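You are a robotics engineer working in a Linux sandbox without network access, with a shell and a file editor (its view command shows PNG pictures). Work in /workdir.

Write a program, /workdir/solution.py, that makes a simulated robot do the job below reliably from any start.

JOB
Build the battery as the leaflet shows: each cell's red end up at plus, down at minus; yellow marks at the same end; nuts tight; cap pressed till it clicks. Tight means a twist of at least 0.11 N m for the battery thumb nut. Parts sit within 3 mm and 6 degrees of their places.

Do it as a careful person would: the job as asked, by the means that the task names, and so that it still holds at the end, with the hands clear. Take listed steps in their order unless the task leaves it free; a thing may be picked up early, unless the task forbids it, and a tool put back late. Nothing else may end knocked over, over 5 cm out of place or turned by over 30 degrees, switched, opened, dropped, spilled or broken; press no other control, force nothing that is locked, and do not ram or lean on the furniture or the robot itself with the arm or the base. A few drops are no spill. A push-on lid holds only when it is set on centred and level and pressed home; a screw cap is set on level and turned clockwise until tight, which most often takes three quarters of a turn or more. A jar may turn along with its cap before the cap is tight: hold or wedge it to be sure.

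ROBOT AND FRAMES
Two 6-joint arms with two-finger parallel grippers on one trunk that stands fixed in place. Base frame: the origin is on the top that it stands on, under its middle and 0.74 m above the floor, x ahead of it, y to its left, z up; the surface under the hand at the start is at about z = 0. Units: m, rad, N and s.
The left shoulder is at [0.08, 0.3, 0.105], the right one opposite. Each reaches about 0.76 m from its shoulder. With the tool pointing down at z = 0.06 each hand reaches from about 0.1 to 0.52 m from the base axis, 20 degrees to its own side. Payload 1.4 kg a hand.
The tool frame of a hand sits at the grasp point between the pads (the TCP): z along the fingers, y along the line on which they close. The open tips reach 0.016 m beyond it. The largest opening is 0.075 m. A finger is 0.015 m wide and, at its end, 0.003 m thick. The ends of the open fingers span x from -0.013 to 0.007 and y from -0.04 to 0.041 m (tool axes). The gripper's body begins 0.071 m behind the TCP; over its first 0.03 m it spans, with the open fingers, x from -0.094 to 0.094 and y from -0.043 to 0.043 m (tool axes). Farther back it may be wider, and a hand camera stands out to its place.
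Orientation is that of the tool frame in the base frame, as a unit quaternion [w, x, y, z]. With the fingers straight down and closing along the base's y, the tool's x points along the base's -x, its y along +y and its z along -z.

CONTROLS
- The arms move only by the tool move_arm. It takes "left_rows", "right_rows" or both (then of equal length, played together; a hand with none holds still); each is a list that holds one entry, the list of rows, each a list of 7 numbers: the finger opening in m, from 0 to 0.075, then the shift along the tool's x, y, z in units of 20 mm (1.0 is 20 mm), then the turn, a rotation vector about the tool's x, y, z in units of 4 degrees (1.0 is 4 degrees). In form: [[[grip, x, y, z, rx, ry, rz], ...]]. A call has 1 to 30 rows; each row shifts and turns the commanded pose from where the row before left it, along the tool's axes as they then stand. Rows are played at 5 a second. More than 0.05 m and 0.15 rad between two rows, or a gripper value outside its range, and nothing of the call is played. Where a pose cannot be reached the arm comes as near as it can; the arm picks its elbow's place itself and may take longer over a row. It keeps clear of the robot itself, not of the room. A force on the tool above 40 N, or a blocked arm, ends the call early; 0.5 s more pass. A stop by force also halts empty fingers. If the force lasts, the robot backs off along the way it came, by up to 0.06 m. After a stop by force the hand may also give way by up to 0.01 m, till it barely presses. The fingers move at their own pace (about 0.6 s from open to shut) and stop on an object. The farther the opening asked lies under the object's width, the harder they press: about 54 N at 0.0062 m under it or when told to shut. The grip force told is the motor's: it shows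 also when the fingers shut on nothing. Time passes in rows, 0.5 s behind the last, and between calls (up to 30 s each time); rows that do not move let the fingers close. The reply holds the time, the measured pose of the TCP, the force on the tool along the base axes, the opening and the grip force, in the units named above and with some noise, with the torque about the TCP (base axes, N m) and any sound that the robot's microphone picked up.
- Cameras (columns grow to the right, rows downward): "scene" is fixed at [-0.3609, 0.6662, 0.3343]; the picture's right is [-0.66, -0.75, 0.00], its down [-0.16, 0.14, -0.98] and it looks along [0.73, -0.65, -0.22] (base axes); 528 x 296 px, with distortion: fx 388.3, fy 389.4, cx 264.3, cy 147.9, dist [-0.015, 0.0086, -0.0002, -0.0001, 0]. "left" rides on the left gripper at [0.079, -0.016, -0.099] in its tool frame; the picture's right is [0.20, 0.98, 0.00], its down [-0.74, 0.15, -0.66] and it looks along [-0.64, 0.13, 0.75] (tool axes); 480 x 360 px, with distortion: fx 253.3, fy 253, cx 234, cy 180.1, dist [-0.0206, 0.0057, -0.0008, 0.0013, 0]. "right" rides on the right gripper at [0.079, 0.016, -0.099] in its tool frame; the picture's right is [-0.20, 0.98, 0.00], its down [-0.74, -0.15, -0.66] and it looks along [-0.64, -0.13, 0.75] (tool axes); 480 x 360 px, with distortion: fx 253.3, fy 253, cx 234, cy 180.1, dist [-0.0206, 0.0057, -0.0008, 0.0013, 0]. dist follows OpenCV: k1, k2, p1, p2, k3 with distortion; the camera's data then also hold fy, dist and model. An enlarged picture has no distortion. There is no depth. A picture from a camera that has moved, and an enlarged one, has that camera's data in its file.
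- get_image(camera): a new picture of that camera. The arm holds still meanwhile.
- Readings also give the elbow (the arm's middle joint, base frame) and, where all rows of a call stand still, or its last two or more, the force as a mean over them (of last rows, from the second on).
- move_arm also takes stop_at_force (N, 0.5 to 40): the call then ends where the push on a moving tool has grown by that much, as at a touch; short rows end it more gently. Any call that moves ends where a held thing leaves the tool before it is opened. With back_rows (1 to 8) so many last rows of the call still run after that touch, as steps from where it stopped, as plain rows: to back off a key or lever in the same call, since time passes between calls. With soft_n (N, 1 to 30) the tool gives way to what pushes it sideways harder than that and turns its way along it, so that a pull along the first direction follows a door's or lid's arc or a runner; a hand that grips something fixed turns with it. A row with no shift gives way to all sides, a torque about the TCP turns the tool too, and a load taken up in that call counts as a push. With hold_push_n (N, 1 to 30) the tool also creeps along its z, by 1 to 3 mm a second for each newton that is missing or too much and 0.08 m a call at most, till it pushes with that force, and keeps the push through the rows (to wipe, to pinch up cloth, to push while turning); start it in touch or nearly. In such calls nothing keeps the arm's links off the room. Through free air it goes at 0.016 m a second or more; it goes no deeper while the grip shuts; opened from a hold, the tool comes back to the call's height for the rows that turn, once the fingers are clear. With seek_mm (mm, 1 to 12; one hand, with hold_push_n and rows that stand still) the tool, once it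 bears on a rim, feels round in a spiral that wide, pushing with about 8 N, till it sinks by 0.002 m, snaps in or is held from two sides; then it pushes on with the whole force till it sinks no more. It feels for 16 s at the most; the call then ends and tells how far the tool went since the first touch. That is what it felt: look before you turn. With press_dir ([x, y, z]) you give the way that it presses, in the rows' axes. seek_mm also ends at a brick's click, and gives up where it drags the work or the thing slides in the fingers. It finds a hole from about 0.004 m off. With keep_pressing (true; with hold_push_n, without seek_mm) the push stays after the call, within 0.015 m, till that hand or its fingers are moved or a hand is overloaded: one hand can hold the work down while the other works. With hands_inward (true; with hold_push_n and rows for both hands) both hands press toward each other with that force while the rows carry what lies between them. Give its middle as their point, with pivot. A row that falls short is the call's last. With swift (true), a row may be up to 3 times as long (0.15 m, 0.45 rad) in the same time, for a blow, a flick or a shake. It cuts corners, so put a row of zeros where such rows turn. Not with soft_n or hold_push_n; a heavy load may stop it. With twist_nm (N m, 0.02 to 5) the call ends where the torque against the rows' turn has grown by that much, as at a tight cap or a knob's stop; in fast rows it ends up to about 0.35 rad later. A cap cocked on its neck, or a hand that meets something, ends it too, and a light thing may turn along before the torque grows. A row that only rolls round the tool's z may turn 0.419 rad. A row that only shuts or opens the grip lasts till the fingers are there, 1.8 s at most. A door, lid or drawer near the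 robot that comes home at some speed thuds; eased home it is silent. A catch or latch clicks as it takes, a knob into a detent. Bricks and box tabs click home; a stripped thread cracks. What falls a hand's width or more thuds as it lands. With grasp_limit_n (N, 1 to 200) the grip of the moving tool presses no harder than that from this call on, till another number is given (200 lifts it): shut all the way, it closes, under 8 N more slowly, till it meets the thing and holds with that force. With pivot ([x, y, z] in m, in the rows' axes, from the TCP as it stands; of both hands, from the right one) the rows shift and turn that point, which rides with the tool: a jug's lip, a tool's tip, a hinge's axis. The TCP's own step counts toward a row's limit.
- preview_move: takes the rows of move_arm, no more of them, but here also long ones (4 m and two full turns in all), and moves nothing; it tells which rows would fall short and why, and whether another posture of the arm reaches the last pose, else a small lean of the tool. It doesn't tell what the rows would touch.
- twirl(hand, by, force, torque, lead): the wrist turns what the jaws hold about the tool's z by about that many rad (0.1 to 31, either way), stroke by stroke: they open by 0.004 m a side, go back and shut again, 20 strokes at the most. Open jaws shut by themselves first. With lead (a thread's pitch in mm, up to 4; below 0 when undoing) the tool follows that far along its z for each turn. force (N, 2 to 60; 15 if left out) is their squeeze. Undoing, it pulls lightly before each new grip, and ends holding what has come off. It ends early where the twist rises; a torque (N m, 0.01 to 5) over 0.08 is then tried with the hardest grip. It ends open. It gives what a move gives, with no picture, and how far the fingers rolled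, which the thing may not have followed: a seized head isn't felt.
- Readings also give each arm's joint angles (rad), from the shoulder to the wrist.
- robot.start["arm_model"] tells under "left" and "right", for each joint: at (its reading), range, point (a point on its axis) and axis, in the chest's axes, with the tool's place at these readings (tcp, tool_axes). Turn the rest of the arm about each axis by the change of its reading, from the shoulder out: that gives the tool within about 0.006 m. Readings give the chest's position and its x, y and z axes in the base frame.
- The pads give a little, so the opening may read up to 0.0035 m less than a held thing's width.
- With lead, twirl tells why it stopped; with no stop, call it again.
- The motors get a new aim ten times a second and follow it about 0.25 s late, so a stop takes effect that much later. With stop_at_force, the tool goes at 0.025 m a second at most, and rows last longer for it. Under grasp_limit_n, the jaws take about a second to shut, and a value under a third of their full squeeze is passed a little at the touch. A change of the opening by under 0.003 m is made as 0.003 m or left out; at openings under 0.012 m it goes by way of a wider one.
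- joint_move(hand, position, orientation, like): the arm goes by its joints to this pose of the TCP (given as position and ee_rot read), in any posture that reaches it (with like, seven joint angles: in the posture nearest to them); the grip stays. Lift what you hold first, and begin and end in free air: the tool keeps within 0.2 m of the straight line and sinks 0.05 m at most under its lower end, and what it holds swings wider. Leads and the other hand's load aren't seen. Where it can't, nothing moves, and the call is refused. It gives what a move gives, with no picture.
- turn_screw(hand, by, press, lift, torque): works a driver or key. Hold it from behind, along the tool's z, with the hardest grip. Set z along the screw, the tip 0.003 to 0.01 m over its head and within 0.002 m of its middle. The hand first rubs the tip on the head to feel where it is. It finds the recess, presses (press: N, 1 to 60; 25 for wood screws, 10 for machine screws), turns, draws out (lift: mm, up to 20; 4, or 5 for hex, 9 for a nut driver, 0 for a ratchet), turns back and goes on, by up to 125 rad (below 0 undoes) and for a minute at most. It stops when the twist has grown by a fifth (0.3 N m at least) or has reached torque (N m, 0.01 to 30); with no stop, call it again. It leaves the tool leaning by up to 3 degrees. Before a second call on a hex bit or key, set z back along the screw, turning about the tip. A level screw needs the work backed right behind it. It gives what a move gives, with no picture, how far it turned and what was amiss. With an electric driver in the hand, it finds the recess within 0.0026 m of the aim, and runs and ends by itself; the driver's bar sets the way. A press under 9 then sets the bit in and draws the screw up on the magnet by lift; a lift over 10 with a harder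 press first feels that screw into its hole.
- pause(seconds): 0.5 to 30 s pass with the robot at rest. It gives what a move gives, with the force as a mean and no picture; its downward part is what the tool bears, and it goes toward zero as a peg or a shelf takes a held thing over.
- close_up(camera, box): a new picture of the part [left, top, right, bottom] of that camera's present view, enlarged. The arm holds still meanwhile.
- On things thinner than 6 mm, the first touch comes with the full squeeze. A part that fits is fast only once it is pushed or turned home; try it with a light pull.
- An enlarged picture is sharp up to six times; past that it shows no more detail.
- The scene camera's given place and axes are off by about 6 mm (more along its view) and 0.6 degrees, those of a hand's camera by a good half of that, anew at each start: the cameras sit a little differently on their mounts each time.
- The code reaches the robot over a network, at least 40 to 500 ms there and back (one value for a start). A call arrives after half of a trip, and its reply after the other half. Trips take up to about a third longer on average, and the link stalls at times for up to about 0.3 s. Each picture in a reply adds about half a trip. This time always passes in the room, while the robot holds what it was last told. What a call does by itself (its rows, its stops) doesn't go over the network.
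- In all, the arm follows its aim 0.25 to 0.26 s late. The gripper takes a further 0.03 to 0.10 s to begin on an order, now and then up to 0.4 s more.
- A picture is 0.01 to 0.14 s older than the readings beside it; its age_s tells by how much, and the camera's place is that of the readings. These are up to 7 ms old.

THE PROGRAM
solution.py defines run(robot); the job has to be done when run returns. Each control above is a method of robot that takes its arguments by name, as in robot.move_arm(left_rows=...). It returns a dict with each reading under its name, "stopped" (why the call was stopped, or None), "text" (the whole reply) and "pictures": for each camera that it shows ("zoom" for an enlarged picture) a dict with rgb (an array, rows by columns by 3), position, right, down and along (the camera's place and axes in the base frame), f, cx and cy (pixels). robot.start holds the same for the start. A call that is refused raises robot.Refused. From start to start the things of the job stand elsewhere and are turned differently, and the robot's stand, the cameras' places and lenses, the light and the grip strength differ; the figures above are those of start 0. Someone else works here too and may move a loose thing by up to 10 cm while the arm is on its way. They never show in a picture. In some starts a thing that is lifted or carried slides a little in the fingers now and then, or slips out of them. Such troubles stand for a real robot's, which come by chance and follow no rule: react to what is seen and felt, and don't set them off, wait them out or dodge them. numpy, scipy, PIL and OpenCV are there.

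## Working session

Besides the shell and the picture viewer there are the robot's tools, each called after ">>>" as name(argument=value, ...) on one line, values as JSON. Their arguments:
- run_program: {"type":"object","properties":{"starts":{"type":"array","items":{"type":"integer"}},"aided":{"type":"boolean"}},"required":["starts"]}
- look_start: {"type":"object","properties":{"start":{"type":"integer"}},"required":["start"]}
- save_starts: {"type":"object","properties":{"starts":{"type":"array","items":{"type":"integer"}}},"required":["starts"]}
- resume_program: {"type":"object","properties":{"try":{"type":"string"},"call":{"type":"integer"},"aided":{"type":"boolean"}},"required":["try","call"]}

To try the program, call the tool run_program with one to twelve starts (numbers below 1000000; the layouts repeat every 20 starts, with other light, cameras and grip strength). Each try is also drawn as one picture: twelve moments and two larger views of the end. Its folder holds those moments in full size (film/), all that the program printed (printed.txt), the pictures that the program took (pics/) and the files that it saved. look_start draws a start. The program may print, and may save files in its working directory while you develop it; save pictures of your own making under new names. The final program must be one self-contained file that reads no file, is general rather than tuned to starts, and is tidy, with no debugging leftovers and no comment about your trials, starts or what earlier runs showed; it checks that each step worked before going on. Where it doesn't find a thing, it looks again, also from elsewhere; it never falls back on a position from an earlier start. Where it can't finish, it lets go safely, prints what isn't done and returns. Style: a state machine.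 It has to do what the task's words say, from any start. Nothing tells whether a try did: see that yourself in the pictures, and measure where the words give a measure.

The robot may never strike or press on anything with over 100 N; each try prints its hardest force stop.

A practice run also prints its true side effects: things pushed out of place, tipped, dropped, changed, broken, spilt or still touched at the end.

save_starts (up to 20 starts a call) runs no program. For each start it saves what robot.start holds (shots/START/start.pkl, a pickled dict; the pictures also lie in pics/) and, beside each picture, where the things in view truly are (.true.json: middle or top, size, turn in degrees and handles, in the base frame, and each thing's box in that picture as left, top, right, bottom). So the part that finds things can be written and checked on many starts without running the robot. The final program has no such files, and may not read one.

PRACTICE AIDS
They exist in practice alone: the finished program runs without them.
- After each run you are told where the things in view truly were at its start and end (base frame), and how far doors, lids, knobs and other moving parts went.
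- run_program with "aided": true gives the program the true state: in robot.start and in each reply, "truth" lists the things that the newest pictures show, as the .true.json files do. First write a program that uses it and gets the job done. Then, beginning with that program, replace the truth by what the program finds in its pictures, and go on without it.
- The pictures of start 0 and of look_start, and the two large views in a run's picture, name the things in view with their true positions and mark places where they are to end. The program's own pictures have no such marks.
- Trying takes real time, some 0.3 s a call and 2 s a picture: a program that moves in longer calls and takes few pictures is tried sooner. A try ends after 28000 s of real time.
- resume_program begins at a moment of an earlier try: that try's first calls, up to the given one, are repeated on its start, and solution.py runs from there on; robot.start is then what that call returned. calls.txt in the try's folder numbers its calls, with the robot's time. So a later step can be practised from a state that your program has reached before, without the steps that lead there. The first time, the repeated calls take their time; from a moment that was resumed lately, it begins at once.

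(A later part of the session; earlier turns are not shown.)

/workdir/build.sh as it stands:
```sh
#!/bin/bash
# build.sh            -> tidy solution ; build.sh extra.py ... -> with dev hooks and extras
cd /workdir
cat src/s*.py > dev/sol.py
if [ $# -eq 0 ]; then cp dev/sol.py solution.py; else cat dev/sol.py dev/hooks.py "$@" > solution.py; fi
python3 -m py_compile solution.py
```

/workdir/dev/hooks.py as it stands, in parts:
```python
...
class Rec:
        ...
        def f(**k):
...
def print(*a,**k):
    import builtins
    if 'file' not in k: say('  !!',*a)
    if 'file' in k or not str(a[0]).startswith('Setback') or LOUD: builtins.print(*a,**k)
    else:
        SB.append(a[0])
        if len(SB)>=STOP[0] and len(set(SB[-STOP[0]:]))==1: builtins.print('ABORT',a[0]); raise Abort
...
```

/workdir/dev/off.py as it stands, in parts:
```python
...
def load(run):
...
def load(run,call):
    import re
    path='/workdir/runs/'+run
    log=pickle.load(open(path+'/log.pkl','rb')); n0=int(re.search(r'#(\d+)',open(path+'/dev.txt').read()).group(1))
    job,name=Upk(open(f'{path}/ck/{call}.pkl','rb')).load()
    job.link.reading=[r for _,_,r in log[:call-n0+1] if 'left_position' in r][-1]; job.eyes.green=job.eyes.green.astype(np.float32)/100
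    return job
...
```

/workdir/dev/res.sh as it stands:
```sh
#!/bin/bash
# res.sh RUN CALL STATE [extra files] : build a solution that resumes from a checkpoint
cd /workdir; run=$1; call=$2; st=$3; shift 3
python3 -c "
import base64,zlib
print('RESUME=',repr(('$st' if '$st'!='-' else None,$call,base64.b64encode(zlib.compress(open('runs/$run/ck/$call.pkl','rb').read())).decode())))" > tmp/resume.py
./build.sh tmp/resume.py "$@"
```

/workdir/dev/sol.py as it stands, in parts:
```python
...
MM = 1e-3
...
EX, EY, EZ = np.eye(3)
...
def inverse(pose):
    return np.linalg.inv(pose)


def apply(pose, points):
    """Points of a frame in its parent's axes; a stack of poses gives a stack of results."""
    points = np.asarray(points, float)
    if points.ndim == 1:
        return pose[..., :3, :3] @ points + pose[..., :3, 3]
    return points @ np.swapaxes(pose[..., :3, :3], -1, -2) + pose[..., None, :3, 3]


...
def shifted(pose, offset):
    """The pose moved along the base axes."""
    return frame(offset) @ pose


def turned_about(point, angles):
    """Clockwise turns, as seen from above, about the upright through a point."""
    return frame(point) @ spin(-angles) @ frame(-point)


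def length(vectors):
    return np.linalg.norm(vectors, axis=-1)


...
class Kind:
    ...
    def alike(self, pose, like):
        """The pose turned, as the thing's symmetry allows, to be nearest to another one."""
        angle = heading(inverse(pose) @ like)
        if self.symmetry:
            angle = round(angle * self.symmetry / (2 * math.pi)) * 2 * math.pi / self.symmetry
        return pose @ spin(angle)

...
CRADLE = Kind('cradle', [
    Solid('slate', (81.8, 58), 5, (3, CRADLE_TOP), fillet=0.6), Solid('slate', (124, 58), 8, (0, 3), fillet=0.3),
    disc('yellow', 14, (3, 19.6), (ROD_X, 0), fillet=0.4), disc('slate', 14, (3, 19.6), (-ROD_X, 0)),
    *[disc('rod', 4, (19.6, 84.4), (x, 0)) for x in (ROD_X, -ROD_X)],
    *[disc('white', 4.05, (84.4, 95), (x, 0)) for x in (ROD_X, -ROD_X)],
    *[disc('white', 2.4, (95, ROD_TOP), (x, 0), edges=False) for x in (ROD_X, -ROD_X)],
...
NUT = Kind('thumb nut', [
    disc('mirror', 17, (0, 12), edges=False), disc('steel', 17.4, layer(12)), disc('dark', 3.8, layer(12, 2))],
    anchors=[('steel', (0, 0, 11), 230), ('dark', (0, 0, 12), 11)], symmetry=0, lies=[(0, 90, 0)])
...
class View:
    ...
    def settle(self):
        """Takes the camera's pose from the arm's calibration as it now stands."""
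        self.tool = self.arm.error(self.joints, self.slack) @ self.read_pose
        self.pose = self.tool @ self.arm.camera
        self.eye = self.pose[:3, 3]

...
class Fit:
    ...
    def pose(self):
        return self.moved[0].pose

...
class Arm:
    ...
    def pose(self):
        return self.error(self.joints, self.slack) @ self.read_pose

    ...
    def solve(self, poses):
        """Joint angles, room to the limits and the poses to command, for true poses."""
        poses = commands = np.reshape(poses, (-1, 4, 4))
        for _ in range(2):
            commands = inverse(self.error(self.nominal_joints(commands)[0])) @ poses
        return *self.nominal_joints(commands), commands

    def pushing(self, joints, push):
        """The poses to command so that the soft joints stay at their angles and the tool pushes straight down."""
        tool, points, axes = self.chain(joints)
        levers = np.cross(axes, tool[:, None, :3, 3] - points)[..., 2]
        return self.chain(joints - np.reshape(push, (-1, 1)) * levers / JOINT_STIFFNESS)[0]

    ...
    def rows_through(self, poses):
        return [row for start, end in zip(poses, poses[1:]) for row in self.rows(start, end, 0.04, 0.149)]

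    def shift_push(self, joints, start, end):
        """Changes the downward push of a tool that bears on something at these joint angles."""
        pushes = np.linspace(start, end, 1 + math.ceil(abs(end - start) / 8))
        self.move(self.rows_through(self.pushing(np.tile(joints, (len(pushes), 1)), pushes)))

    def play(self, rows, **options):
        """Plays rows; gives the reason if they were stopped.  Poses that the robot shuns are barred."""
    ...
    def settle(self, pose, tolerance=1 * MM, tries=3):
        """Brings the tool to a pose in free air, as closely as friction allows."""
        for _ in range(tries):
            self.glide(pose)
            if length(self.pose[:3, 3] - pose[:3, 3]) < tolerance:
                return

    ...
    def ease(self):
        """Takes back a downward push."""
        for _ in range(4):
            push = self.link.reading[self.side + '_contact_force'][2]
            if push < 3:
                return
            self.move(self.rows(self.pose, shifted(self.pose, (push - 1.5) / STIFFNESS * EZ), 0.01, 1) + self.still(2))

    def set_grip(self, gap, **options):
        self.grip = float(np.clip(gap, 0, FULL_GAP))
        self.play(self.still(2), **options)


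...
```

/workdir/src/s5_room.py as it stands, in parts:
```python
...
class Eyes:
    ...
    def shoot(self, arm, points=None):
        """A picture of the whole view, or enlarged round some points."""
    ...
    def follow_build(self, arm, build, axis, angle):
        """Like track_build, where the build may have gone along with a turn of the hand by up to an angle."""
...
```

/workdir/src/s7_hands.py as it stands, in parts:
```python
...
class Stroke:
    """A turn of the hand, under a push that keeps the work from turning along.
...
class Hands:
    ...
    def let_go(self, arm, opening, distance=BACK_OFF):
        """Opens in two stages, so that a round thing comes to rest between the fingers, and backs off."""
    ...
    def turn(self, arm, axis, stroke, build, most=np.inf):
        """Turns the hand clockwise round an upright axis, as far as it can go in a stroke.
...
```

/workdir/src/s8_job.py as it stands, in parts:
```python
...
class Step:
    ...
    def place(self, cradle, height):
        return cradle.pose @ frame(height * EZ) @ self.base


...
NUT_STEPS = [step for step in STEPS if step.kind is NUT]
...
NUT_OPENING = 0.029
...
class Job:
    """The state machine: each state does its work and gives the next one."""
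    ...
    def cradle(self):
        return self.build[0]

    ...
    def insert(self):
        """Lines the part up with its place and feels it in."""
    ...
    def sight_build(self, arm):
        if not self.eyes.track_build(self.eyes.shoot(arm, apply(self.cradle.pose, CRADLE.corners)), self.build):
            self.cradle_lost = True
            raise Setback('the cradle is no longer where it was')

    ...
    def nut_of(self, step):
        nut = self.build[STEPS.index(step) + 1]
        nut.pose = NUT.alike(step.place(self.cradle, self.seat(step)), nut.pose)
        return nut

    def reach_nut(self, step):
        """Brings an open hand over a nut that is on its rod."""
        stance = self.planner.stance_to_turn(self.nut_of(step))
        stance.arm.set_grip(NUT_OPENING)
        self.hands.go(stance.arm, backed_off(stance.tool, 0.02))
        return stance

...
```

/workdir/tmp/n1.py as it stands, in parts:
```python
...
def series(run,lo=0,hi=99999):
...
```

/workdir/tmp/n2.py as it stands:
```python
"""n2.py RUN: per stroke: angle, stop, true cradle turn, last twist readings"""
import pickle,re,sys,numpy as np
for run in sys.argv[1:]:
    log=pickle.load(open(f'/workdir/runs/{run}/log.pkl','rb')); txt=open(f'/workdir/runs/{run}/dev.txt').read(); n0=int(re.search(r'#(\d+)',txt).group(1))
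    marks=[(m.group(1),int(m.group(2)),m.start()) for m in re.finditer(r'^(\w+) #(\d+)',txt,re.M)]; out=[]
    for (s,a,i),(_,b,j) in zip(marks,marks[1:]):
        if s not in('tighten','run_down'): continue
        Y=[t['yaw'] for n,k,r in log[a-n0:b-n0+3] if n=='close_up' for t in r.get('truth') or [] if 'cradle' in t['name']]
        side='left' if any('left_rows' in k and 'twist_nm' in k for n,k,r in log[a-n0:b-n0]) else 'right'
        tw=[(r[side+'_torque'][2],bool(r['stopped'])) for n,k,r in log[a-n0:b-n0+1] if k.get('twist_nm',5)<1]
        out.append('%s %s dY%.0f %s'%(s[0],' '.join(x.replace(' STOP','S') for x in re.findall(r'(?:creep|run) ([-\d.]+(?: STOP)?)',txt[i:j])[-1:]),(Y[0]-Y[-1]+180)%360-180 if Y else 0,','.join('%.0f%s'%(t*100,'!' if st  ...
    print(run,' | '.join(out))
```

```bash
cd /workdir && cat tmp/n1.py | head -30; for s in 65 27; do python3 tmp/n1.py 048_start$s | awk '{printf "%s %s ", $1,$2; p=-999; for(i=3;i<=NF;i++) {split($i,a,"/"); v=a[2]+0; if (v>1950 && v-p>45 || i==NF) {printf "%s ", $i; p=v}}; print ""}'; done; grep -h heard runs/048*/dev.txt | grep -o "'heard': '[a-z ,]*'" | sort | uniq -c
```

```text
import pickle,sys,re,numpy as np
def series(run,lo=0,hi=99999):
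    p='/workdir/runs/'+run; log=pickle.load(open(p+'/log.pkl','rb')); m=re.search(r'#(\d+)',open(p+'/dev.txt').read()); n0=int(m.group(1))
    out=[]
    for i,(n,k,r) in enumerate(log):
        if not lo<=n0+i<=hi or n!='close_up': continue
        T=r.get('truth') or []
        c=[t for t in T if t['name']=='cell cradle']
        if not c: continue
        c=c[0]; a=np.radians(c['yaw']); d={}
        for t in T:
            if t['name']=='battery thumb nut' and t['centre'][2]>.09:
                x=(np.array(t['centre'][:2])-c['centre'][:2])@[np.cos(a),np.sin(a)]
                if abs(abs(x)-.052)<.004: d[1 if x>0 else 2]=(round(t['centre'][2]*1000),(t['yaw']-c['yaw'])%360)
        cov=[(round(t['centre'][2]*1000),t['tilt']) for t in T if t['name']=='battery cover' and t['centre'][2]>.08]
        out.append((n0+i,d,cov))
    return out
if __name__=='__main__':
    last={}
    S=[]
    for a in sys.argv[1:]:
        r,*b=a.split(':'); S+=series(r,*map(int,b))
    for k in (1,2):
        row=[]; cum=0; prev=None
        for n,d,cov in S:
            if k in d:
                if prev is not None: dd=(prev[1]-d[k][1]+20)%360-20; cum+=dd
                if prev is None or dd or prev[0]!=d[k][0]: row.append('%d:%d/%d%s'%(n,d[k][0],cum,'t%d'%cov[0][1] if cov and cov[0][1] else ''))
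                prev=d[k]
        print('nut',k,' '.join(row))
nut 1 1073:97/2031 1306:96/2090 1355:96/2138 1410:96/2187 1630:96/2242 1656:96/2296 1704:96/2347 1728:96/2397 1848:96/2396 
nut 2 1294:97/2067 1330:96/2119 1379:96/2167 1385:96/2215 1431:96/2261 1437:96/2307 1479:96/2354 1577:96/2403 1779:96/2425 
nut 1 1190:97/1955 1470:97/2001 1476:96/2047 1521:96/2105 1571:96/2155 1629:96/2205 1685:96/2262 1738:96/2319 1836:96/2367 1883:96/2413 1902:96/2417 
nut 2 1460:97/2042 1498:96/2101 1545:96/2158 1551:96/2206 1600:96/2255 1654:96/2303 1706:96/2354 1712:96/2403 1764:96/2459 1937:96/2489 
      4 'heard': 'snap'
      1 'heard': 'thud'
```

```bash
cd /workdir && ./build.sh /dev/null && grep "^take \|^tighten" runs/048_start65/dev.txt | tail -5 | cut -c1-30 | tr '\n' ' '; cat > tmp/x4.py <<'E'
def probe(job,step,plan):
    stance=job.reach_nut(step); arm=stance.arm; hold=inverse(stance.tool) @ stance.place.pose
    def tool(height): return shifted(NUT.alike(job.nut_of(step).pose, arm.pose @ hold) @ inverse(hold), height * EZ)
    arm.settle(tool(14 * MM), 2.5 * MM); job.hands.turn(arm, job.nut_of(step).middle, Stroke(-1.5), job.build); job.sight_build(arm)
    arm.settle(tool(7 * MM), 2 * MM, 2); arm.settle(tool(0), 0.8 * MM); arm.set_grip(0)
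    def tr():
        job.eyes.shoot(arm,apply(job.cradle.pose,CRADLE.corners)); T=REC[0].truth; c=[t for t in T if t['name']=='cell cradle'][0]
        p=arm.pose[:2,3]; n=min([t for t in T if 'nut' in t['name']],key=lambda t:length(np.array(t['centre'][:2])-p))
        return np.array([c['yaw']-n['yaw'],-c['yaw']])
    t0=tr()
    for push,da,count in plan:
        axis=apply(arm.pose,hold[:3,3]); an=np.linspace(0,da*count,count*4+1); jj=arm.solve(turned_about(axis,an)@arm.pose)[0]; cm=arm.pushing(jj,push)
        if push: arm.shift_push(jj[0],0,push)
        out=[]
        for k in range(count):
            arm.play(arm.rows_through(cm[4*k:4*k+5])); tw=arm.twist; F=arm.link.reading[arm.side+'_contact_force']; d=(tr()-t0+180)%360-180
            out.append('%.0f(%d,%d)'%(tw*100,*d))
        print(step.name[-5:],'push',push,'da',da,' '.join(out),'F',F,file=sys.stdout)
        if push: arm.shift_push(jj[-1],push,0)
        arm.ease()
    job.eyes.follow_build(arm,job.build,axis,0.5)
    job.hands.let_go(arm,NUT_OPENING,0.02)
def xq(job):
    try:
        for step in NUT_STEPS: probe(job,step,PLAN)
    except Setback as e: print('FAILED',e,file=sys.stdout)
Job.xp=xq
PLAN=[(0,.04,6),(30,.04,10),(0,-.04,8),(25,-.04,10)]
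E
c=$(grep "^take " runs/048_start65/dev.txt | tail -2 | head -1 | sed 's/take #\([0-9]*\).*/\1/'); echo $c; dev/res.sh 048_start65 $c xp tmp/x4.py
```

```text
tighten #1713 t2979 r2681  tighten #1735 t3024 r2746  tighten #1754 t3058 r2810  take #1775 t3097 r2851  take #1803 t3141 r2874  1775
```

>>> resume_program(try="048_start65", call=1775, aided=true)

```text
start 65: the program ran to its end; ended at 3303 s after 174 calls; force stops 0; side effects: none; picture: runs/055_start65/film.png
truly, at the start (base frame, m): cell cradle middle [0.295, 0.123, 0.048], turned -22.0 degrees; round cell middle [0.238, 0.408, 0.039], turned 106.0 degrees; round cell middle [0.348, 0.384, 0.039], turned 123.0 degrees; round cell middle [0.242, 0.343, 0.039], turned 129.0 degrees; round cell middle [0.332, 0.345, 0.039], turned -90.0 degrees; round cell middle [0.248, 0.298, 0.039], turned -112.0 degrees; round cell middle [0.332, 0.288, 0.039], turned -90.0 degrees; link bar middle [0.268, -0.198, 0.009], turned -90.0 degrees; top holder middle [0.272, -0.08, 0.011], turned -90.0 degrees; terminal block middle [0.322, -0.178, 0.015], turned -90.0 degrees; battery cover middle [0.362, -0.08, 0.009], turned -90.0 degrees; battery thumb nut middle [0.38, -0.178, 0.01], turned -90.0 degrees; battery thumb nut middle [0.419, -0.265, 0.008], turned 15.0 degrees; dust cap middle [0.382, -0.229, 0.011], turned 81.0 degrees; cell tray middle [0.294, 0.345, 0.01], turned -90.0 degrees; battery leaflet middle [0.558, 0.165, 0.133], turned -96.0 degrees
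truly, at the end (base frame, m): cell cradle middle [0.356, 0.113, 0.048], turned -120.0 degrees; round cell middle [0.333, 0.098, 0.039], turned 49.0 degrees; round cell middle [0.354, 0.086, 0.039], turned -19.0 degrees; round cell middle [0.357, 0.141, 0.039], turned 71.0 degrees; round cell middle [0.379, 0.129, 0.039], turned -47.0 degrees; round cell middle [0.346, 0.119, 0.039], turned -130.0 degrees; round cell middle [0.366, 0.107, 0.039], turned -180.0 degrees; top holder middle [0.356, 0.113, 0.074], turned -120.0 degrees; terminal block middle [0.345, 0.094, 0.087], turned -120.0 degrees; battery cover middle [0.356, 0.113, 0.085], turned -120.0 degrees; battery thumb nut middle [0.33, 0.068, 0.096], turned 89.0 degrees; battery thumb nut middle [0.382, 0.158, 0.096], turned -134.0 degrees; dust cap middle [0.382, -0.229, 0.011], turned 81.0 degrees; battery leaflet middle [0.558, 0.165, 0.133], turned -96.0 degrees; cell tray middle [0.294, 0.345, 0.01], turned -90.0 degrees; battery kit tray middle [0.304, -0.13, 0.005], turned -90.0 degrees
nut 1 push 0 da 0.04 9(0,3) 14(0,7) 7(0,11) 14(-1,16) 15(0,20) 6(0,25) F [-3.0, 1.1, -0.4]
nut 1 push 30 da 0.04 18(0,26) 41(-1,27) 30(0,29) 15(0,32) 35(0,34) 27(0,35) 20(0,38) 20(0,41) 26(0,43) 32(0,44) F [-2.4, 2.5, 22.6]
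nut 1 push 0 da -0.04 6(0,45) -2(0,43) -5(-1,43) -2(-1,42) -10(-1,40) -12(-1,38) -12(-1,36) -12(-1,34) F [4.3, -3.0, -0.6]
nut 1 push 25 da -0.04 -25(-3,34) -20(-5,34) -17(-8,34) -9(-10,34) -12(-13,34) -17(-15,34) -8(-17,34) -17(-19,34) -13(-22,34) -9(-24,34) F [2.7, -4.0, 20.7]
nut 2 push 0 da 0.04 18(0,1) 16(0,1) 19(0,1) 18(0,1) 10(0,1) 7(0,1) F [-1.9, 0.5, -0.5]
nut 2 push 30 da 0.04 4(0,1) 15(0,1) 25(0,1) 28(0,1) 32(0,2) 38(1,2) 37(1,4) 39(2,5) 42(2,7) 55(2,9) F [-4.0, 0.5, 23.8]
nut 2 push 0 da -0.04 5(2,9) -9(2,9) -15(2,9) -25(2,9) -12(1,7) -19(2,4) -7(1,3) -9(1,1) F [-1.9, 0.7, -1.3]
nut 2 push 25 da -0.04 -24(1,0) -32(1,0) -30(0,0) -44(-1,-1) -42(-1,-2) -42(-2,-3) -41(-2,-4) -33(-3,-5) -35(-3,-6) -40(-5,-6) F [-0.3, -0.4, 22.7]
0 setbacks
```

```bash
cd /workdir && ls -t tmp/*.py | head -30 | tr '\n' ' '; echo; python3 - <<'E'
import sys,glob,os; sys.path.insert(0,'tmp')
from n1 import series
for p in sorted(glob.glob('runs/0[34]*')):
    r=os.path.basename(p)
    if r>='047' or not os.path.exists(p+'/log.pkl'): continue
    try: S=series(r)
    except Exception as e: continue
    S2=[s for s in S if s[1]]
    if S2: print(r,len(S2),'cover' if any(s[2] for s in S2) else 'BARE',S2[0][0],S2[-1][:2])
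E
```

```text
tmp/resume.py tmp/x4.py tmp/n2.py tmp/h1.py tmp/e.py tmp/x3.py tmp/x2.py tmp/x1.py tmp/g2.py tmp/n1.py tmp/t1.py tmp/k1.py tmp/m2.py tmp/m1.py tmp/p2.py tmp/p3.py tmp/e4.py tmp/e3.py tmp/e2.py tmp/e1.py tmp/p1.py tmp/t.py tmp/ed.py tmp/k3.py tmp/k2.py tmp/j2.py tmp/g1.py tmp/j1.py tmp/s1.py tmp/v9.py 
030_start0 28 cover 1149 (1346, {1: (97, 241.0), 2: (96, 182.0)})
031_start0 6 cover 1267 (1287, {1: (97, 226.0), 2: (96, 181.0)})
032_start0 8 cover 1267 (1293, {1: (97, 205.0), 2: (97, 182.0)})
033_start0 32 cover 1149 (1263, {1: (96, 104.0), 2: (97, 178.0)})
034_start0 24 cover 1089 (1219, {1: (98, 112.0), 2: (96, 137.0)})
035_start0 24 cover 1267 (1401, {1: (96, 104.0), 2: (96, 183.0)})
036_start0 10 cover 1090 (1160, {1: (98, 111.0), 2: (96, 53.0)})
037_start0 54 cover 1090 (1470, {1: (99, 128.0), 2: (99, 126.0)})
039_start0 33 BARE 782 (998, {1: (96, 332.0)})
040_start0 45 BARE 780 (1249, {1: (96, 353.0), 2: (96, 357.0)})
041_start0 37 cover 908 (1325, {1: (97, 228.0), 2: (96, 157.0)})
042_start0 22 cover 1090 (1362, {1: (96, 83.0), 2: (96, 237.0)})
043_start0 15 cover 1090 (1220, {1: (96, 332.0), 2: (98, 11.0)})
044_start0 1 cover 1090 (1090, {1: (98, 112.0), 2: (98, 13.0)})
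045_start0 63 cover 1092 (1421, {1: (96, 51.0), 2: (96, 251.0)})
```

```bash
cd /workdir && for r in 039_start0 040_start0; do python3 tmp/n1.py $r | cut -c1-700; grep -i "sink left\|^insert\|^start_th" runs/$r/dev.txt | head -4 | tr '\n' '|'; echo; done; head -c 900 runs/040_start0/printed.txt; python3 - <<'E'
import pickle
log=pickle.load(open('/workdir/runs/040_start0/log.pkl','rb'))
for n,k,r in log[::-1]:
    if n=='close_up': print([(t['name'][-8:],t['centre'][2],t['foot_top_z']) for t in r['truth'] if t['centre'][2]>.06]); break
E
```

```text
nut 1 782:106/0 794:100/250 821:100/478 837:99/713 854:99/953 871:98/1197 888:98/1423 907:97/1655 924:97/1894 940:96/2142 953:96/2164 967:96/2162 980:96/2164 995:96/2163
nut 2 
   sink left -0.2 F 3.4|insert #776 t1020 r51 |   sink left 0.4 F 4.4|start_thread #790 t1033 r62 |
nut 1 780:107/0 790:100/233 792:101/233 797:100/233 1035:100/232 1054:100/233 1077:100/474 1094:99/716 1112:99/944 1129:98/1179 1145:98/1421 1163:97/1661 1181:97/1887 1197:96/2122 1206:96/2158
nut 2 849:106/0 857:100/237 859:101/238 864:100/238 886:100/487 904:99/724 922:99/966 937:98/1207 952:98/1443 970:97/1684 989:97/1927 1006:96/2152 1014:97/2157 1019:96/2157 1112:96/2158 1163:96/2157 1206:96/2158
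   sink left -0.2 F 2.1|insert #774 t1019 r56 |   sink left 0.7 F 1.6|start_thread #786 t1030 r68 |
0 setbacks
[('link bar', 0.082, [0.077, 0.087]), ('link bar', 0.082, [0.077, 0.087]), ('p holder', 0.074, [0.067, 0.081]), ('al block', 0.088, [0.077, 0.099]), ('humb nut', 0.096, [0.09, 0.102]), ('humb nut', 0.096, [0.09, 0.102]), (' leaflet', 0.133, [0.0, 0.265])]
```

```bash
cd /workdir && sed -i 's/^PLAN=.*/PLAN=[(28,.07,14)]/; s/for step in NUT_STEPS: probe/for step in NUT_STEPS*2: probe/' tmp/x4.py && dev/res.sh 047_start1 1493 xp tmp/x4.py; python3 tmp/n2.py 047_start1 047_start10 047_start16
```

```text
047_start1 r 4.0 dY3 6,9,9,8,6 | r 3.97 dY-1 -1,12,10,11,9 | t 1.39 dY1 3,0,-1,0,4 | t 1.39 dY-1 -1,3,2,1,5 | t 1.37 dY4 10,22,20,25,30 | t 1.38 dY1 12,11,11,12,18 | t 1.39 dY1 6,5,3,7,8 | t 1.36 dY4 24,22,27,28,41 | t -0.0S dY1 10! | t 1.09S dY7 9,35,35,37 | t 0.1S dY0 5! | t 0.53S dY3 21,50
047_start10 r 1.08 dY5 5,3,4,5,2 | r 4.01 dY0 13,7,10,10,7 | t 1.38 dY2 20,16,23,19,13 | t 0.83S dY7 6,15,13 | t 0.91 dY1 11,6,11,6 | t 1.37 dY1 12,22,17,16,23 | t 1.03 dY6 12,10,14,11 | t 0.69S dY-5 14,14,10! | t 1.39S dY6 11,13,11,22,13 | t 0.25S dY12 40
047_start16 r 3.03 dY0 3,6,8,6,5 | r 3.03 dY0 7,4,9,3,5 | t 1.39 dY1 2,6,6,11,9 | t 1.39 dY-1 11,-2,5,5,9 | t 1.37 dY1 10,13,22,19,27 | t 1.39 dY1 13,8,6,12,19 | t 1.38 dY1 17,7,7,11,20 | t 1.37 dY1 19,17,29,35,25 | t 0.1S dY0 12! | t 1.37 dY1 -7,24,41,13,11 | t 1.38 dY2 10,9,2,16,14 | t 0.01S dY0 3! | t 0.23S dY0 5! | t 0.01S dY0 1!
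```

>>> resume_program(try="047_start1", call=1493, aided=true)

```text
start 1: the program ran to its end; ended at 2599 s after 183 calls; force stops 0; side effects: none; picture: runs/056_start1/film.png
truly, at the start (base frame, m): cell cradle middle [0.322, 0.08, 0.048], turned -144.0 degrees; round cell middle [0.272, 0.402, 0.039], turned -90.0 degrees; round cell middle [0.332, 0.403, 0.039], turned -90.0 degrees; round cell middle [0.206, 0.351, 0.035], turned 69.0 degrees; round cell middle [0.332, 0.345, 0.039], turned -90.0 degrees; round cell middle [0.245, 0.237, 0.035], turned 125.0 degrees; round cell middle [0.332, 0.287, 0.039], turned -90.0 degrees; link bar middle [0.254, -0.294, 0.005], turned 79.0 degrees; link bar middle [0.272, -0.231, 0.009], turned -20.0 degrees; top holder middle [0.27, -0.09, 0.011], turned -89.0 degrees; terminal block middle [0.319, -0.22, 0.015], turned -170.0 degrees; battery cover middle [0.36, -0.089, 0.009], turned -89.0 degrees; battery thumb nut middle [0.38, -0.186, 0.01], turned -89.0 degrees; battery thumb nut middle [0.426, -0.261, 0.006], turned -143.0 degrees; dust cap middle [0.399, -0.218, 0.011], turned -100.0 degrees; cell tray middle [0.294, 0.345, 0.01], turned -90.0 degrees
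truly, at the end (base frame, m): cell cradle middle [0.306, 0.11, 0.048], turned 166.0 degrees; round cell middle [0.278, 0.105, 0.039], turned -89.0 degrees; round cell middle [0.327, 0.092, 0.039], turned -71.0 degrees; round cell middle [0.309, 0.123, 0.039], turned -47.0 degrees; top holder middle [0.306, 0.11, 0.074], turned 166.0 degrees; terminal block middle [0.284, 0.116, 0.087], turned 166.0 degrees; battery cover middle [0.306, 0.11, 0.086], turned 166.0 degrees; battery thumb nut middle [0.255, 0.123, 0.096], turned 72.0 degrees; battery thumb nut middle [0.356, 0.097, 0.096], turned -46.0 degrees; dust cap middle [0.399, -0.218, 0.011], turned -100.0 degrees; battery leaflet middle [0.536, 0.125, 0.133], turned -92.0 degrees; battery kit tray middle [0.303, -0.14, 0.005], turned -89.0 degrees; cell tray middle [0.293, 0.345, 0.01], turned -90.0 degrees
nut 1 push 28 da 0.07 -8(0,0) -4(0,0) 15(0,0) 38(1,0) 49(0,1) 49(1,1) 46(2,1) 32(2,2) 9(5,2) -8(10,2) 4(14,2) 8(18,2) 1(22,2) 6(26,2) F [-0.1, 0.8, 23.8]
nut 2 push 28 da 0.07 25(0,1) 20(0,1) 15(0,1) 13(0,1) 1(0,1) -9(0,1) 5(0,1) 21(0,1) 40(2,1) 55(3,2) 46(6,2) 56(9,3) 51(12,3) 43(15,3) F [0.7, -0.3, 23.1]
nut 1 push 28 da 0.07 39(1,0) 45(2,0) 42(1,1) 38(2,1) 33(2,1) 21(3,1) 14(3,1) 7(2,2) 5(4,2) 3(7,2) 16(11,2) 12(15,2) 10(18,2) 21(22,2) F [1.6, 0.2, 22.2]
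nut 2 push 28 da 0.07 -3(0,0) 16(0,0) 44(1,0) 52(2,1) 40(3,3) 46(3,6) 36(4,9) 53(5,11) 45(6,12) 43(8,12) 35(8,13) 29(8,13) 24(9,13) 19(9,13) F [0.0, -0.1, 23.1]
0 setbacks
```

```bash
cd /workdir && ls && wc -l src/* && cat build.sh && cat dev/res.sh && cat tmp/ed.py
```

```text
__pycache__
build.sh
dev
pics
runs
shots
solution.py
src
start0
tmp
   114 src/s1_geom.py
   287 src/s2_shapes.py
   322 src/s3_vision.py
   347 src/s4_arm.py
   500 src/s5_room.py
   236 src/s6_plan.py
   165 src/s7_hands.py
   414 src/s8_job.py
  2385 total
#!/bin/bash
# build.sh            -> tidy solution ; build.sh extra.py ... -> with dev hooks and extras
cd /workdir
cat src/s*.py > dev/sol.py
if [ $# -eq 0 ]; then cp dev/sol.py solution.py; else cat dev/sol.py dev/hooks.py "$@" > solution.py; fi
python3 -m py_compile solution.py
#!/bin/bash
# res.sh RUN CALL STATE [extra files] : build a solution that resumes from a checkpoint
cd /workdir; run=$1; call=$2; st=$3; shift 3
python3 -c "
import base64,zlib
print('RESUME=',repr(('$st' if '$st'!='-' else None,$call,base64.b64encode(zlib.compress(open('runs/$run/ck/$call.pkl','rb').read())).decode())))" > tmp/resume.py
./build.sh tmp/resume.py "$@"
def sub(f,a,b,n=1):
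    f='/workdir/src/'+[x for x in __import__('os').listdir('/workdir/src') if x.startswith(f)][0]
    s=open(f).read(); assert s.count(a)>=1,(f,a); open(f,'w').write(s.replace(a,b) if n==0 else s.replace(a,b,n))
def cut(f,a,b,new):
    """replace from a up to (not including) b"""
    f='/workdir/src/'+[x for x in __import__('os').listdir('/workdir/src') if x.startswith(f)][0]
    s=open(f).read(); i=s.index(a); j=s.index(b,i+1) if b else len(s); open(f,'w').write(s[:i]+new+s[j:])
```

```bash
cd /workdir && cat src/s8_job*
```

```text
# ---------------------------------------------------------------------------------------------
# The job

class Step:
    """A part and its place on the cradle; heights are those of the part's underside.

    The part comes by way of a spot aside of its place to the height where it enters.  A small part
    is first rested on a ledge there.  The fingers have room down to the release height.
    """

    def __init__(self, name, kind, at, seat, entry, aside, ledge=0, release=None, upturned=False):
        self.name, self.kind, self.aside, self.ledge = name, kind, np.r_[aside, 0] * MM, ledge * MM
        self.seat, self.entry, self.release = seat * MM, entry * MM, (release or seat) * MM
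        self.base = frame(np.r_[at, 0] * MM)
        if upturned:
            self.base = self.base @ frame(kind.high[2] * EZ, math.pi * EX)

    def place(self, cradle, height):
        return cradle.pose @ frame(height * EZ) @ self.base


STEPS = [
    *[Step(f'cell {number + 1}', CELL, (x, y), 4, CRADLE_TOP, (0, 1.6 * y), release=17.5, upturned=not is_plus((x, y)))
      for number, (x, y) in enumerate(POCKETS)],
    Step('top holder', HOLDER, (0, 0), 67, ROD_TOP, (0, 45)),
    *[Step(f'link bar {number + 1}', BAR, (-12.5, y), 77, 81, (0, 0.75 * y), ledge=81, release=78.5)
      for number, y in enumerate((12.5, -12.5))],
    Step('terminal block', BLOCK, (22, 0), 77, 81, (13, 0), ledge=81),
    Step('cover', COVER, (0, 0), 81, 99, (0, 45)),
    *[Step(f'thumb nut {number + 1}', NUT, (x, 0), 91, ROD_TOP, (aside, 0), ledge=91)
      for number, (x, aside) in enumerate(((ROD_X, -55), (-ROD_X, 25)))],
    Step('dust cap', CAP, (22, 0), 91, 99, (-25, 0), ledge=91)]
NUT_STEPS = [step for step in STEPS if step.kind is NUT]
THREAD_START, THREAD_PITCH = 94.4 * MM, 0.7 * MM
RUN_DOWN, LEAST_RUN, MOST_RUN = 36.3, 28.0, 60.0
FIRM_STOPS = 2
CAP_SNAP = 93 * MM
NUT_OPENING = 0.029
SEARCH_REACH = 5.5 * MM
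HOVER = 0.109
DITHER = np.array([(0, 0, 0), (0, 0, 0), (1, 0, 0), (-1, 0, 0), (0, 1, 0), (0, -1, 0)]) * MM
PATIENCE = 14


class Job:
    """The state machine: each state does its work and gives the next one."""

    def __init__(self, robot):
        self.link = Link(robot)
        self.arms = self.link.arms
        self.room = Room(self.arms)
        self.eyes = Eyes(self.link, self.room)
        self.planner = Planner(self.room, self.eyes)
        self.hands = Hands(self.room, self.eyes)
        self.build, self.put_off = [], []
        self.part = self.stance = None
        self.turned, self.stops = {}, {}
        self.surveyed = self.cradle_placed = self.cradle_lost = False
        self.setbacks = self.misses = 0

    @property
    def cradle(self):
        return self.build[0]

    @property
    def step(self):
        return STEPS[len(self.build) - 1]

    @property
    def holder(self):
        return next((arm for arm in self.arms if arm.held), None)

    def run(self, state=None):
        state = state or self.survey
        while state:
            try:
                state = state()
            except Setback as setback:
                print(f'Setback: {setback}.')
                self.setbacks += 1
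                state = self.recover if self.setbacks < PATIENCE else self.give_up

    def survey(self):
        """Looks round from high up, maps the fixtures and finds the cradle."""
        for arm in self.arms:
            for swing in (arm.home[0], 35 * DEG, 75 * DEG):
                arm.follow([arm.joints, np.r_[swing, RAISED]])
                self.eyes.shoot(arm)
            arm.follow([arm.joints, arm.home])
        self.room.things = []
        self.eyes.map_fixtures()
        likely = sorted((guess for view in self.eyes.wide_views for guess in guesses(view, CRADLE, on_level)),
                        key=lambda guess: -guess[0])
        for view in self.eyes.sweep([pose[:3, 3] for _, pose in likely[:2]] or [0.3 * EX]):
            self.build = detect(view, CRADLE, self.room.besides(), on_level, self.room.doubt)[:1]
            if self.build:
                self.room.things.append(self.cradle)
                return self.calibrate
        raise Setback('the cradle was not found')

    def calibrate(self):
        self.eyes.calibration.forget_place(self.cradle.pose)
        for arms, count, doubt in ((self.arms, 3, 0.015), (self.arms[::-1], 6, 0.005)):
            for arm in arms:
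                self.eyes.calibrate(arm, self.cradle, count)
            self.eyes.map_fixtures()
            self.room.doubt = doubt
        self.eyes.refit_trays()
        self.surveyed = True
        return self.take_stock

    def take_stock(self):
        self.eyes.search([tray.middle for tray in self.room.of_kind(KIT_TRAY, CELL_TRAY)], PARTS)
        return self.choose_part

    def place_cradle(self):
        """Draws the empty cradle a little nearer if a rod stands at the edge of reach."""
        place = self.planner.handier_place(self.cradle)
        way = place and self.planner.search(self.cradle, [Place(self.cradle.pose), place], None)
        if way:
            self.surveyed = False
            try:
                self.hands.seize(self.cradle, way[0])
                self.hands.lift(self.cradle, way[0])
                self.hands.set_down(way[1])
            finally:
                self.hands.lower(way[0].arm)
            self.sight_build(way[0].arm)
        self.surveyed = self.cradle_placed = True
        return self.choose_part

    def choose_part(self):
        """Picks what is to be done next, and the loose part for it."""
        if not self.cradle_placed:
            return self.place_cradle
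        if len(self.stops) < len(self.turned):
            return self.run_down
        if len(self.stops) == len(NUT_STEPS) and min(self.stops.values()) < FIRM_STOPS:
            return self.tighten
        if len(self.build) > len(STEPS):
            return self.finish
        kind = self.step.kind
        if kind in self.eyes.lacking():
            self.eyes.search([(self.part or self.cradle).middle], [kind])
        loose = [thing for thing in self.room.of_kind(kind) if thing not in self.build]
        if not loose:
            self.eyes.mirages.clear()
            raise Setback(f'no {kind.name} was found')
        up = self.step.base[:3, 2]
        self.part = min(loose, key=lambda thing: (self.put_off.count(thing),
                                                  length(thing.middle - self.cradle.middle) - thing.pose[:3, 2] @ up))
        return self.take

    def take(self):
        try:
            way = self.planner.plan(self.part, self.goal(self.step))
        except Setback:
            self.eyes.forget(self.part)
            raise
        self.hands.seize(self.part, way[0])
        return self.carry if self.hands.lift(self.part, way[0]) else self.prise

    def prise(self):
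        """Frees a cell that is wedged between a socket and the rim of its tray."""
        self.put_off.append(self.part)
        stance, side = self.planner.stance_to_rock(self.part)
        self.hands.seize(self.part, stance)
        self.hands.rock(stance.arm, self.part, side)
        if not self.hands.lift(self.part, stance):
            raise Setback('the cell is still wedged in its tray')
        return self.carry

    def carry(self):
        """Brings the held part to the cradle, or sets it down where it can be taken anew."""
        way = self.planner.plan(self.part, self.goal(self.step), regrasp=self.misses % 4 == 3)
        self.stance = way[0]
        if len(way) > 1:
            self.hands.set_down(self.stance)
            self.misses += self.misses % 4 == 3
            return self.take
        arm = self.holder
        self.hands.go(arm, shifted(self.stance.tool, self.stance.place.offsets[-1]))
        self.hands.check_hold(arm)
        self.sight_build(arm)
        arm.settle(shifted(self.tool_at(self.step.entry + 9 * MM), self.aside(self.step)), 3 * MM, 2)
        return self.gauge if self.step.ledge else self.insert

    def gauge(self):
        """Rests a small part on the build, since a picture alone leaves its distance in doubt."""
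        arm, step, aside = self.holder, self.step, self.aside(self.step)
        arm.glide(shifted(self.tool_at(step.ledge + 4 * MM), aside))
        arm.sink(self.height() - step.ledge, 4, beyond=6 * MM)
        self.sight_build(arm)
        self.eyes.measure_hold(arm)
        self.eyes.gauge_hold(arm, self.height() - step.ledge)
        arm.ease()
        arm.settle(shifted(self.tool_at(step.entry + 9 * MM), aside), 3 * MM, 2)
        return self.insert

    def insert(self):
        """Lines the part up with its place and feels it in."""
        arm, step = self.holder, self.step
        arm.settle(self.tool_at(step.entry + 9 * MM), 1.5 * MM)
        if step.kind is NUT:
            self.hands.turn(arm, self.part.middle, WIND_BACK, self.build)
        arm.steer_down(self.tool_at(step.entry + 4 * MM))
        if step.kind not in (HOLDER, COVER):
            self.sight_build(arm)
        arm.steer_down(self.tool_at(step.entry + 0.5 * MM) @ frame(DITHER[self.misses % len(DITHER)]), 1.2 * MM)
        depths = {CELL: (step.release, 0), NUT: (THREAD_START, 2 * MM), CAP: (CAP_SNAP, 2 * MM)}
        depth, beyond = depths.get(step.kind, (step.seat, 3 * MM))
        if arm.sink(self.height() - depth, 4, beyond, SEARCH_REACH) > 2 * MM:
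            self.miss()
        return {NUT: self.start_thread, CAP: self.press}.get(step.kind, self.release)

    def start_thread(self):
        """Turns the nut on to its rod under a light push, and tries it with a light pull."""
        arm, step = self.holder, self.step
        self.turned[step] = self.hands.turn(arm, self.part.middle, START, self.build)[0]
        heights = []
        for rise in (0, 7 * MM):
            arm.rise(rise)
            self.sight_build(arm)
            heights.append(self.height())
        if heights[1] - heights[0] > 2 * MM:
            del self.turned[step]
            self.miss()
        arm.glide(shifted(arm.pose, -5 * MM * EZ), 2 * MM)
        return self.release

    def press(self):
        """Pushes the cap down, harder each time, till it clicks."""
        arm, clicks = self.holder, self.link.clicks
        for push in (14, 24, 34):
            joints = arm.joints
            arm.shift_push(joints, 0, push)
            arm.shift_push(joints, push, 0)
            if self.link.clicks > clicks:
                return self.release
        self.miss()

    def release(self):
        arm, step = self.holder, self.step
        self.hands.let_go(arm, self.stance.opening, 0.02)
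        self.part.pose = step.place(self.cradle, self.seat(step))
        self.build.append(self.part)
        return self.check

    def check(self):
        """Makes sure that the part that was let go sits in its place."""
        step = STEPS[len(self.build) - 2]
        if not self.is_in_place(step):
            self.build.remove(self.part)
            self.turned.pop(step, None)
            raise Setback(f'the {step.name} does not sit in its place')
        self.setbacks = self.misses = 0
        for arm in self.arms:
            arm.barred.clear()
        return self.choose_part

    def run_down(self):
        """Turns a nut till it is just short of the cover, which a single nut would tilt."""
        step = next(step for step in self.turned if step not in self.stops)
        stance, stalls = self.reach_nut(step), 0
        while self.turned[step] < RUN_DOWN and stalls < 3:
            angle, resisted = self.turn_nut(step, stance, RUN, RUN_DOWN + 0.15 - self.turned[step])
            stalls = stalls + 1 if resisted or angle < 0.3 else 0
        self.hands.let_go(stance.arm, NUT_OPENING, 0.02)
        if self.turned[step] < LEAST_RUN:
            raise Setback(f'the {step.name} does not run down')
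        self.stops[step] = 0
        return self.choose_part

    def tighten(self):
        """Turns the nuts on slowly and by turns, till each has stood fast twice running and once after the other."""
        step = min(self.stops, key=self.stops.get)
        if self.turned[step] > MOST_RUN:
            return self.give_up
        stance = self.reach_nut(step)
        resisted = self.turn_nut(step, stance, CREEP)[1]
        stops = self.stops.pop(step)
        if not resisted:
            self.stops = {other: min(count, FIRM_STOPS - 1) for other, count in self.stops.items()}
        self.stops[step] = stops + 1 if resisted else 0
        self.hands.let_go(stance.arm, NUT_OPENING, 0.02)
        return self.choose_part

    def finish(self):
        """Looks over the parts on top once more, and parks the arms."""
        astray = [step.name for step in STEPS[-4:] if not self.is_in_place(step)]
        for arm in self.arms:
            self.room.park(arm)
        print('Not in place: ' + ', '.join(astray) if astray else 'The battery is built.')

    def recover(self):
        """Gets the hands clear, and goes on from what is held and what is known."""
        if self.holder and self.step in self.turned:
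            return self.release
        for arm in self.arms:
            self.hands.clear(arm)
        if not self.surveyed:
            return self.survey
        if self.cradle_lost:
            self.eyes.find_build(self.build)
            self.cradle_lost = False
        return self.carry if self.holder else self.choose_part

    def give_up(self):
        """Sets down what is held, parks the arms and tells what is left."""
        for arm in self.arms:
            try:
                if arm.held and self.step in self.turned:
                    self.hands.let_go(arm, NUT_OPENING)
                self.hands.clear(arm)
                if arm.held:
                    self.hands.set_down(self.planner.put_aside(arm))
                self.room.park(arm)
            except Setback as setback:
                print(f'Setback: {setback}.')
        left = [step.name for step in STEPS[max(len(self.build) - 1, 0):]]
        left += [f'tightening {step.name}' for step in NUT_STEPS if self.stops.get(step, 0) < FIRM_STOPS]
        print('Not done:', ', '.join(left))

    def aside(self, step):
        """From a part's place to the spot that it comes by; a plate comes from the side of the nearer arm."""
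        aside = self.cradle.pose[:3, :3] @ step.aside
        if step.kind in (HOLDER, COVER):
            aside *= np.sign(aside @ min((arm.foot - self.cradle.middle for arm in self.arms), key=length))
        return aside

    def goal(self, step):
        rise, aside = (step.entry - step.release) * EZ, self.aside(step)
        offsets = [rise + 3 * MM * EZ, rise + 9 * MM * EZ + aside]
        if step.kind is not CELL:
            offsets.append((HOVER - step.release) * EZ + aside)
        return Place(step.place(self.cradle, step.release), 0, offsets, 8 * DEG, (2.5 * MM,))

    def seat(self, step):
        """The height at which a part that is let go comes to rest."""
        if step in self.turned:
            return max(step.seat, THREAD_START - THREAD_PITCH * self.turned[step] / (2 * math.pi))
        return step.seat

    def tool_at(self, height):
        """The tool pose that holds the part over its place."""
        place = self.part.kind.alike(self.step.place(self.cradle, height), self.part.pose)
        return place @ inverse(self.holder.hold)

    def height(self):
        return self.holder.pose[2, 3] - self.tool_at(0)[2, 3]

    def sight_build(self, arm):
        if not self.eyes.track_build(self.eyes.shoot(arm, apply(self.cradle.pose, CRADLE.corners)), self.build):
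            self.cradle_lost = True
            raise Setback('the cradle is no longer where it was')

    def is_in_place(self, step):
        """Whether a part on the build shows at its place, from where the hand is or else from elsewhere."""
        arm, part = self.stance.arm, self.build[STEPS.index(step) + 1]
        for attempt in range(3):
            if attempt:
                eye = apply(arm.pose, arm.camera[:3, 3])
                view = self.eyes.look(apply(self.cradle.pose, CRADLE.corners), self.build, near=0.24, avoid=[eye])
                arm = view.arm if view else arm
            part.pose = step.place(self.cradle, self.seat(step))
            self.sight_build(arm)
            place = part.pose
            view = self.eyes.shoot(arm, around(part.middle, part.kind.radius + 0.005))
            seen = self.eyes.refit(view, [part], frame(part.middle), spread(0.5, 1.5), spread(4, 8))
            part.pose = part.kind.alike(part.pose, place)
            strays = length(apply(part.pose, part.kind.hull) - apply(place, part.kind.hull)).max()
            tilted = part.kind in (BAR, BLOCK) and lean(inverse(place) @ part.pose) > 3.5 * DEG
            if seen and strays < 2.5 * MM and not tilted:
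                part.pose = place
                return True
        return False

    def miss(self):
        self.misses += 1
        raise Setback(f'the {self.step.name} did not go in')

    def nut_of(self, step):
        nut = self.build[STEPS.index(step) + 1]
        nut.pose = NUT.alike(step.place(self.cradle, self.seat(step)), nut.pose)
        return nut

    def reach_nut(self, step):
        """Brings an open hand over a nut that is on its rod."""
        stance = self.planner.stance_to_turn(self.nut_of(step))
        stance.arm.set_grip(NUT_OPENING)
        self.hands.go(stance.arm, backed_off(stance.tool, 0.02))
        return stance

    def turn_nut(self, step, stance, stroke, most=np.inf):
        """Takes a new grip on a nut and turns it by one stroke; gives the angle and whether it resisted."""
        arm, hold = stance.arm, inverse(stance.tool) @ stance.place.pose

        def tool(height):
            return shifted(NUT.alike(self.nut_of(step).pose, arm.pose @ hold) @ inverse(hold), height * EZ)

        arm.settle(tool(14 * MM), 2.5 * MM)
        self.hands.turn(arm, self.nut_of(step).middle, WIND_BACK, self.build)
        self.sight_build(arm)
        arm.settle(tool(7 * MM), 2 * MM, 2)
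        arm.settle(tool(0), 0.8 * MM)
        self.hands.grip(arm, self.nut_of(step), stance.width, NUT_OPENING)
        angle, resisted = self.hands.turn(arm, apply(arm.pose, hold[:3, 3]), stroke, self.build, most)
        self.turned[step] += angle
        arm.set_grip(NUT_OPENING)
        return angle, resisted


def run(robot):
    Job(robot).run()
```

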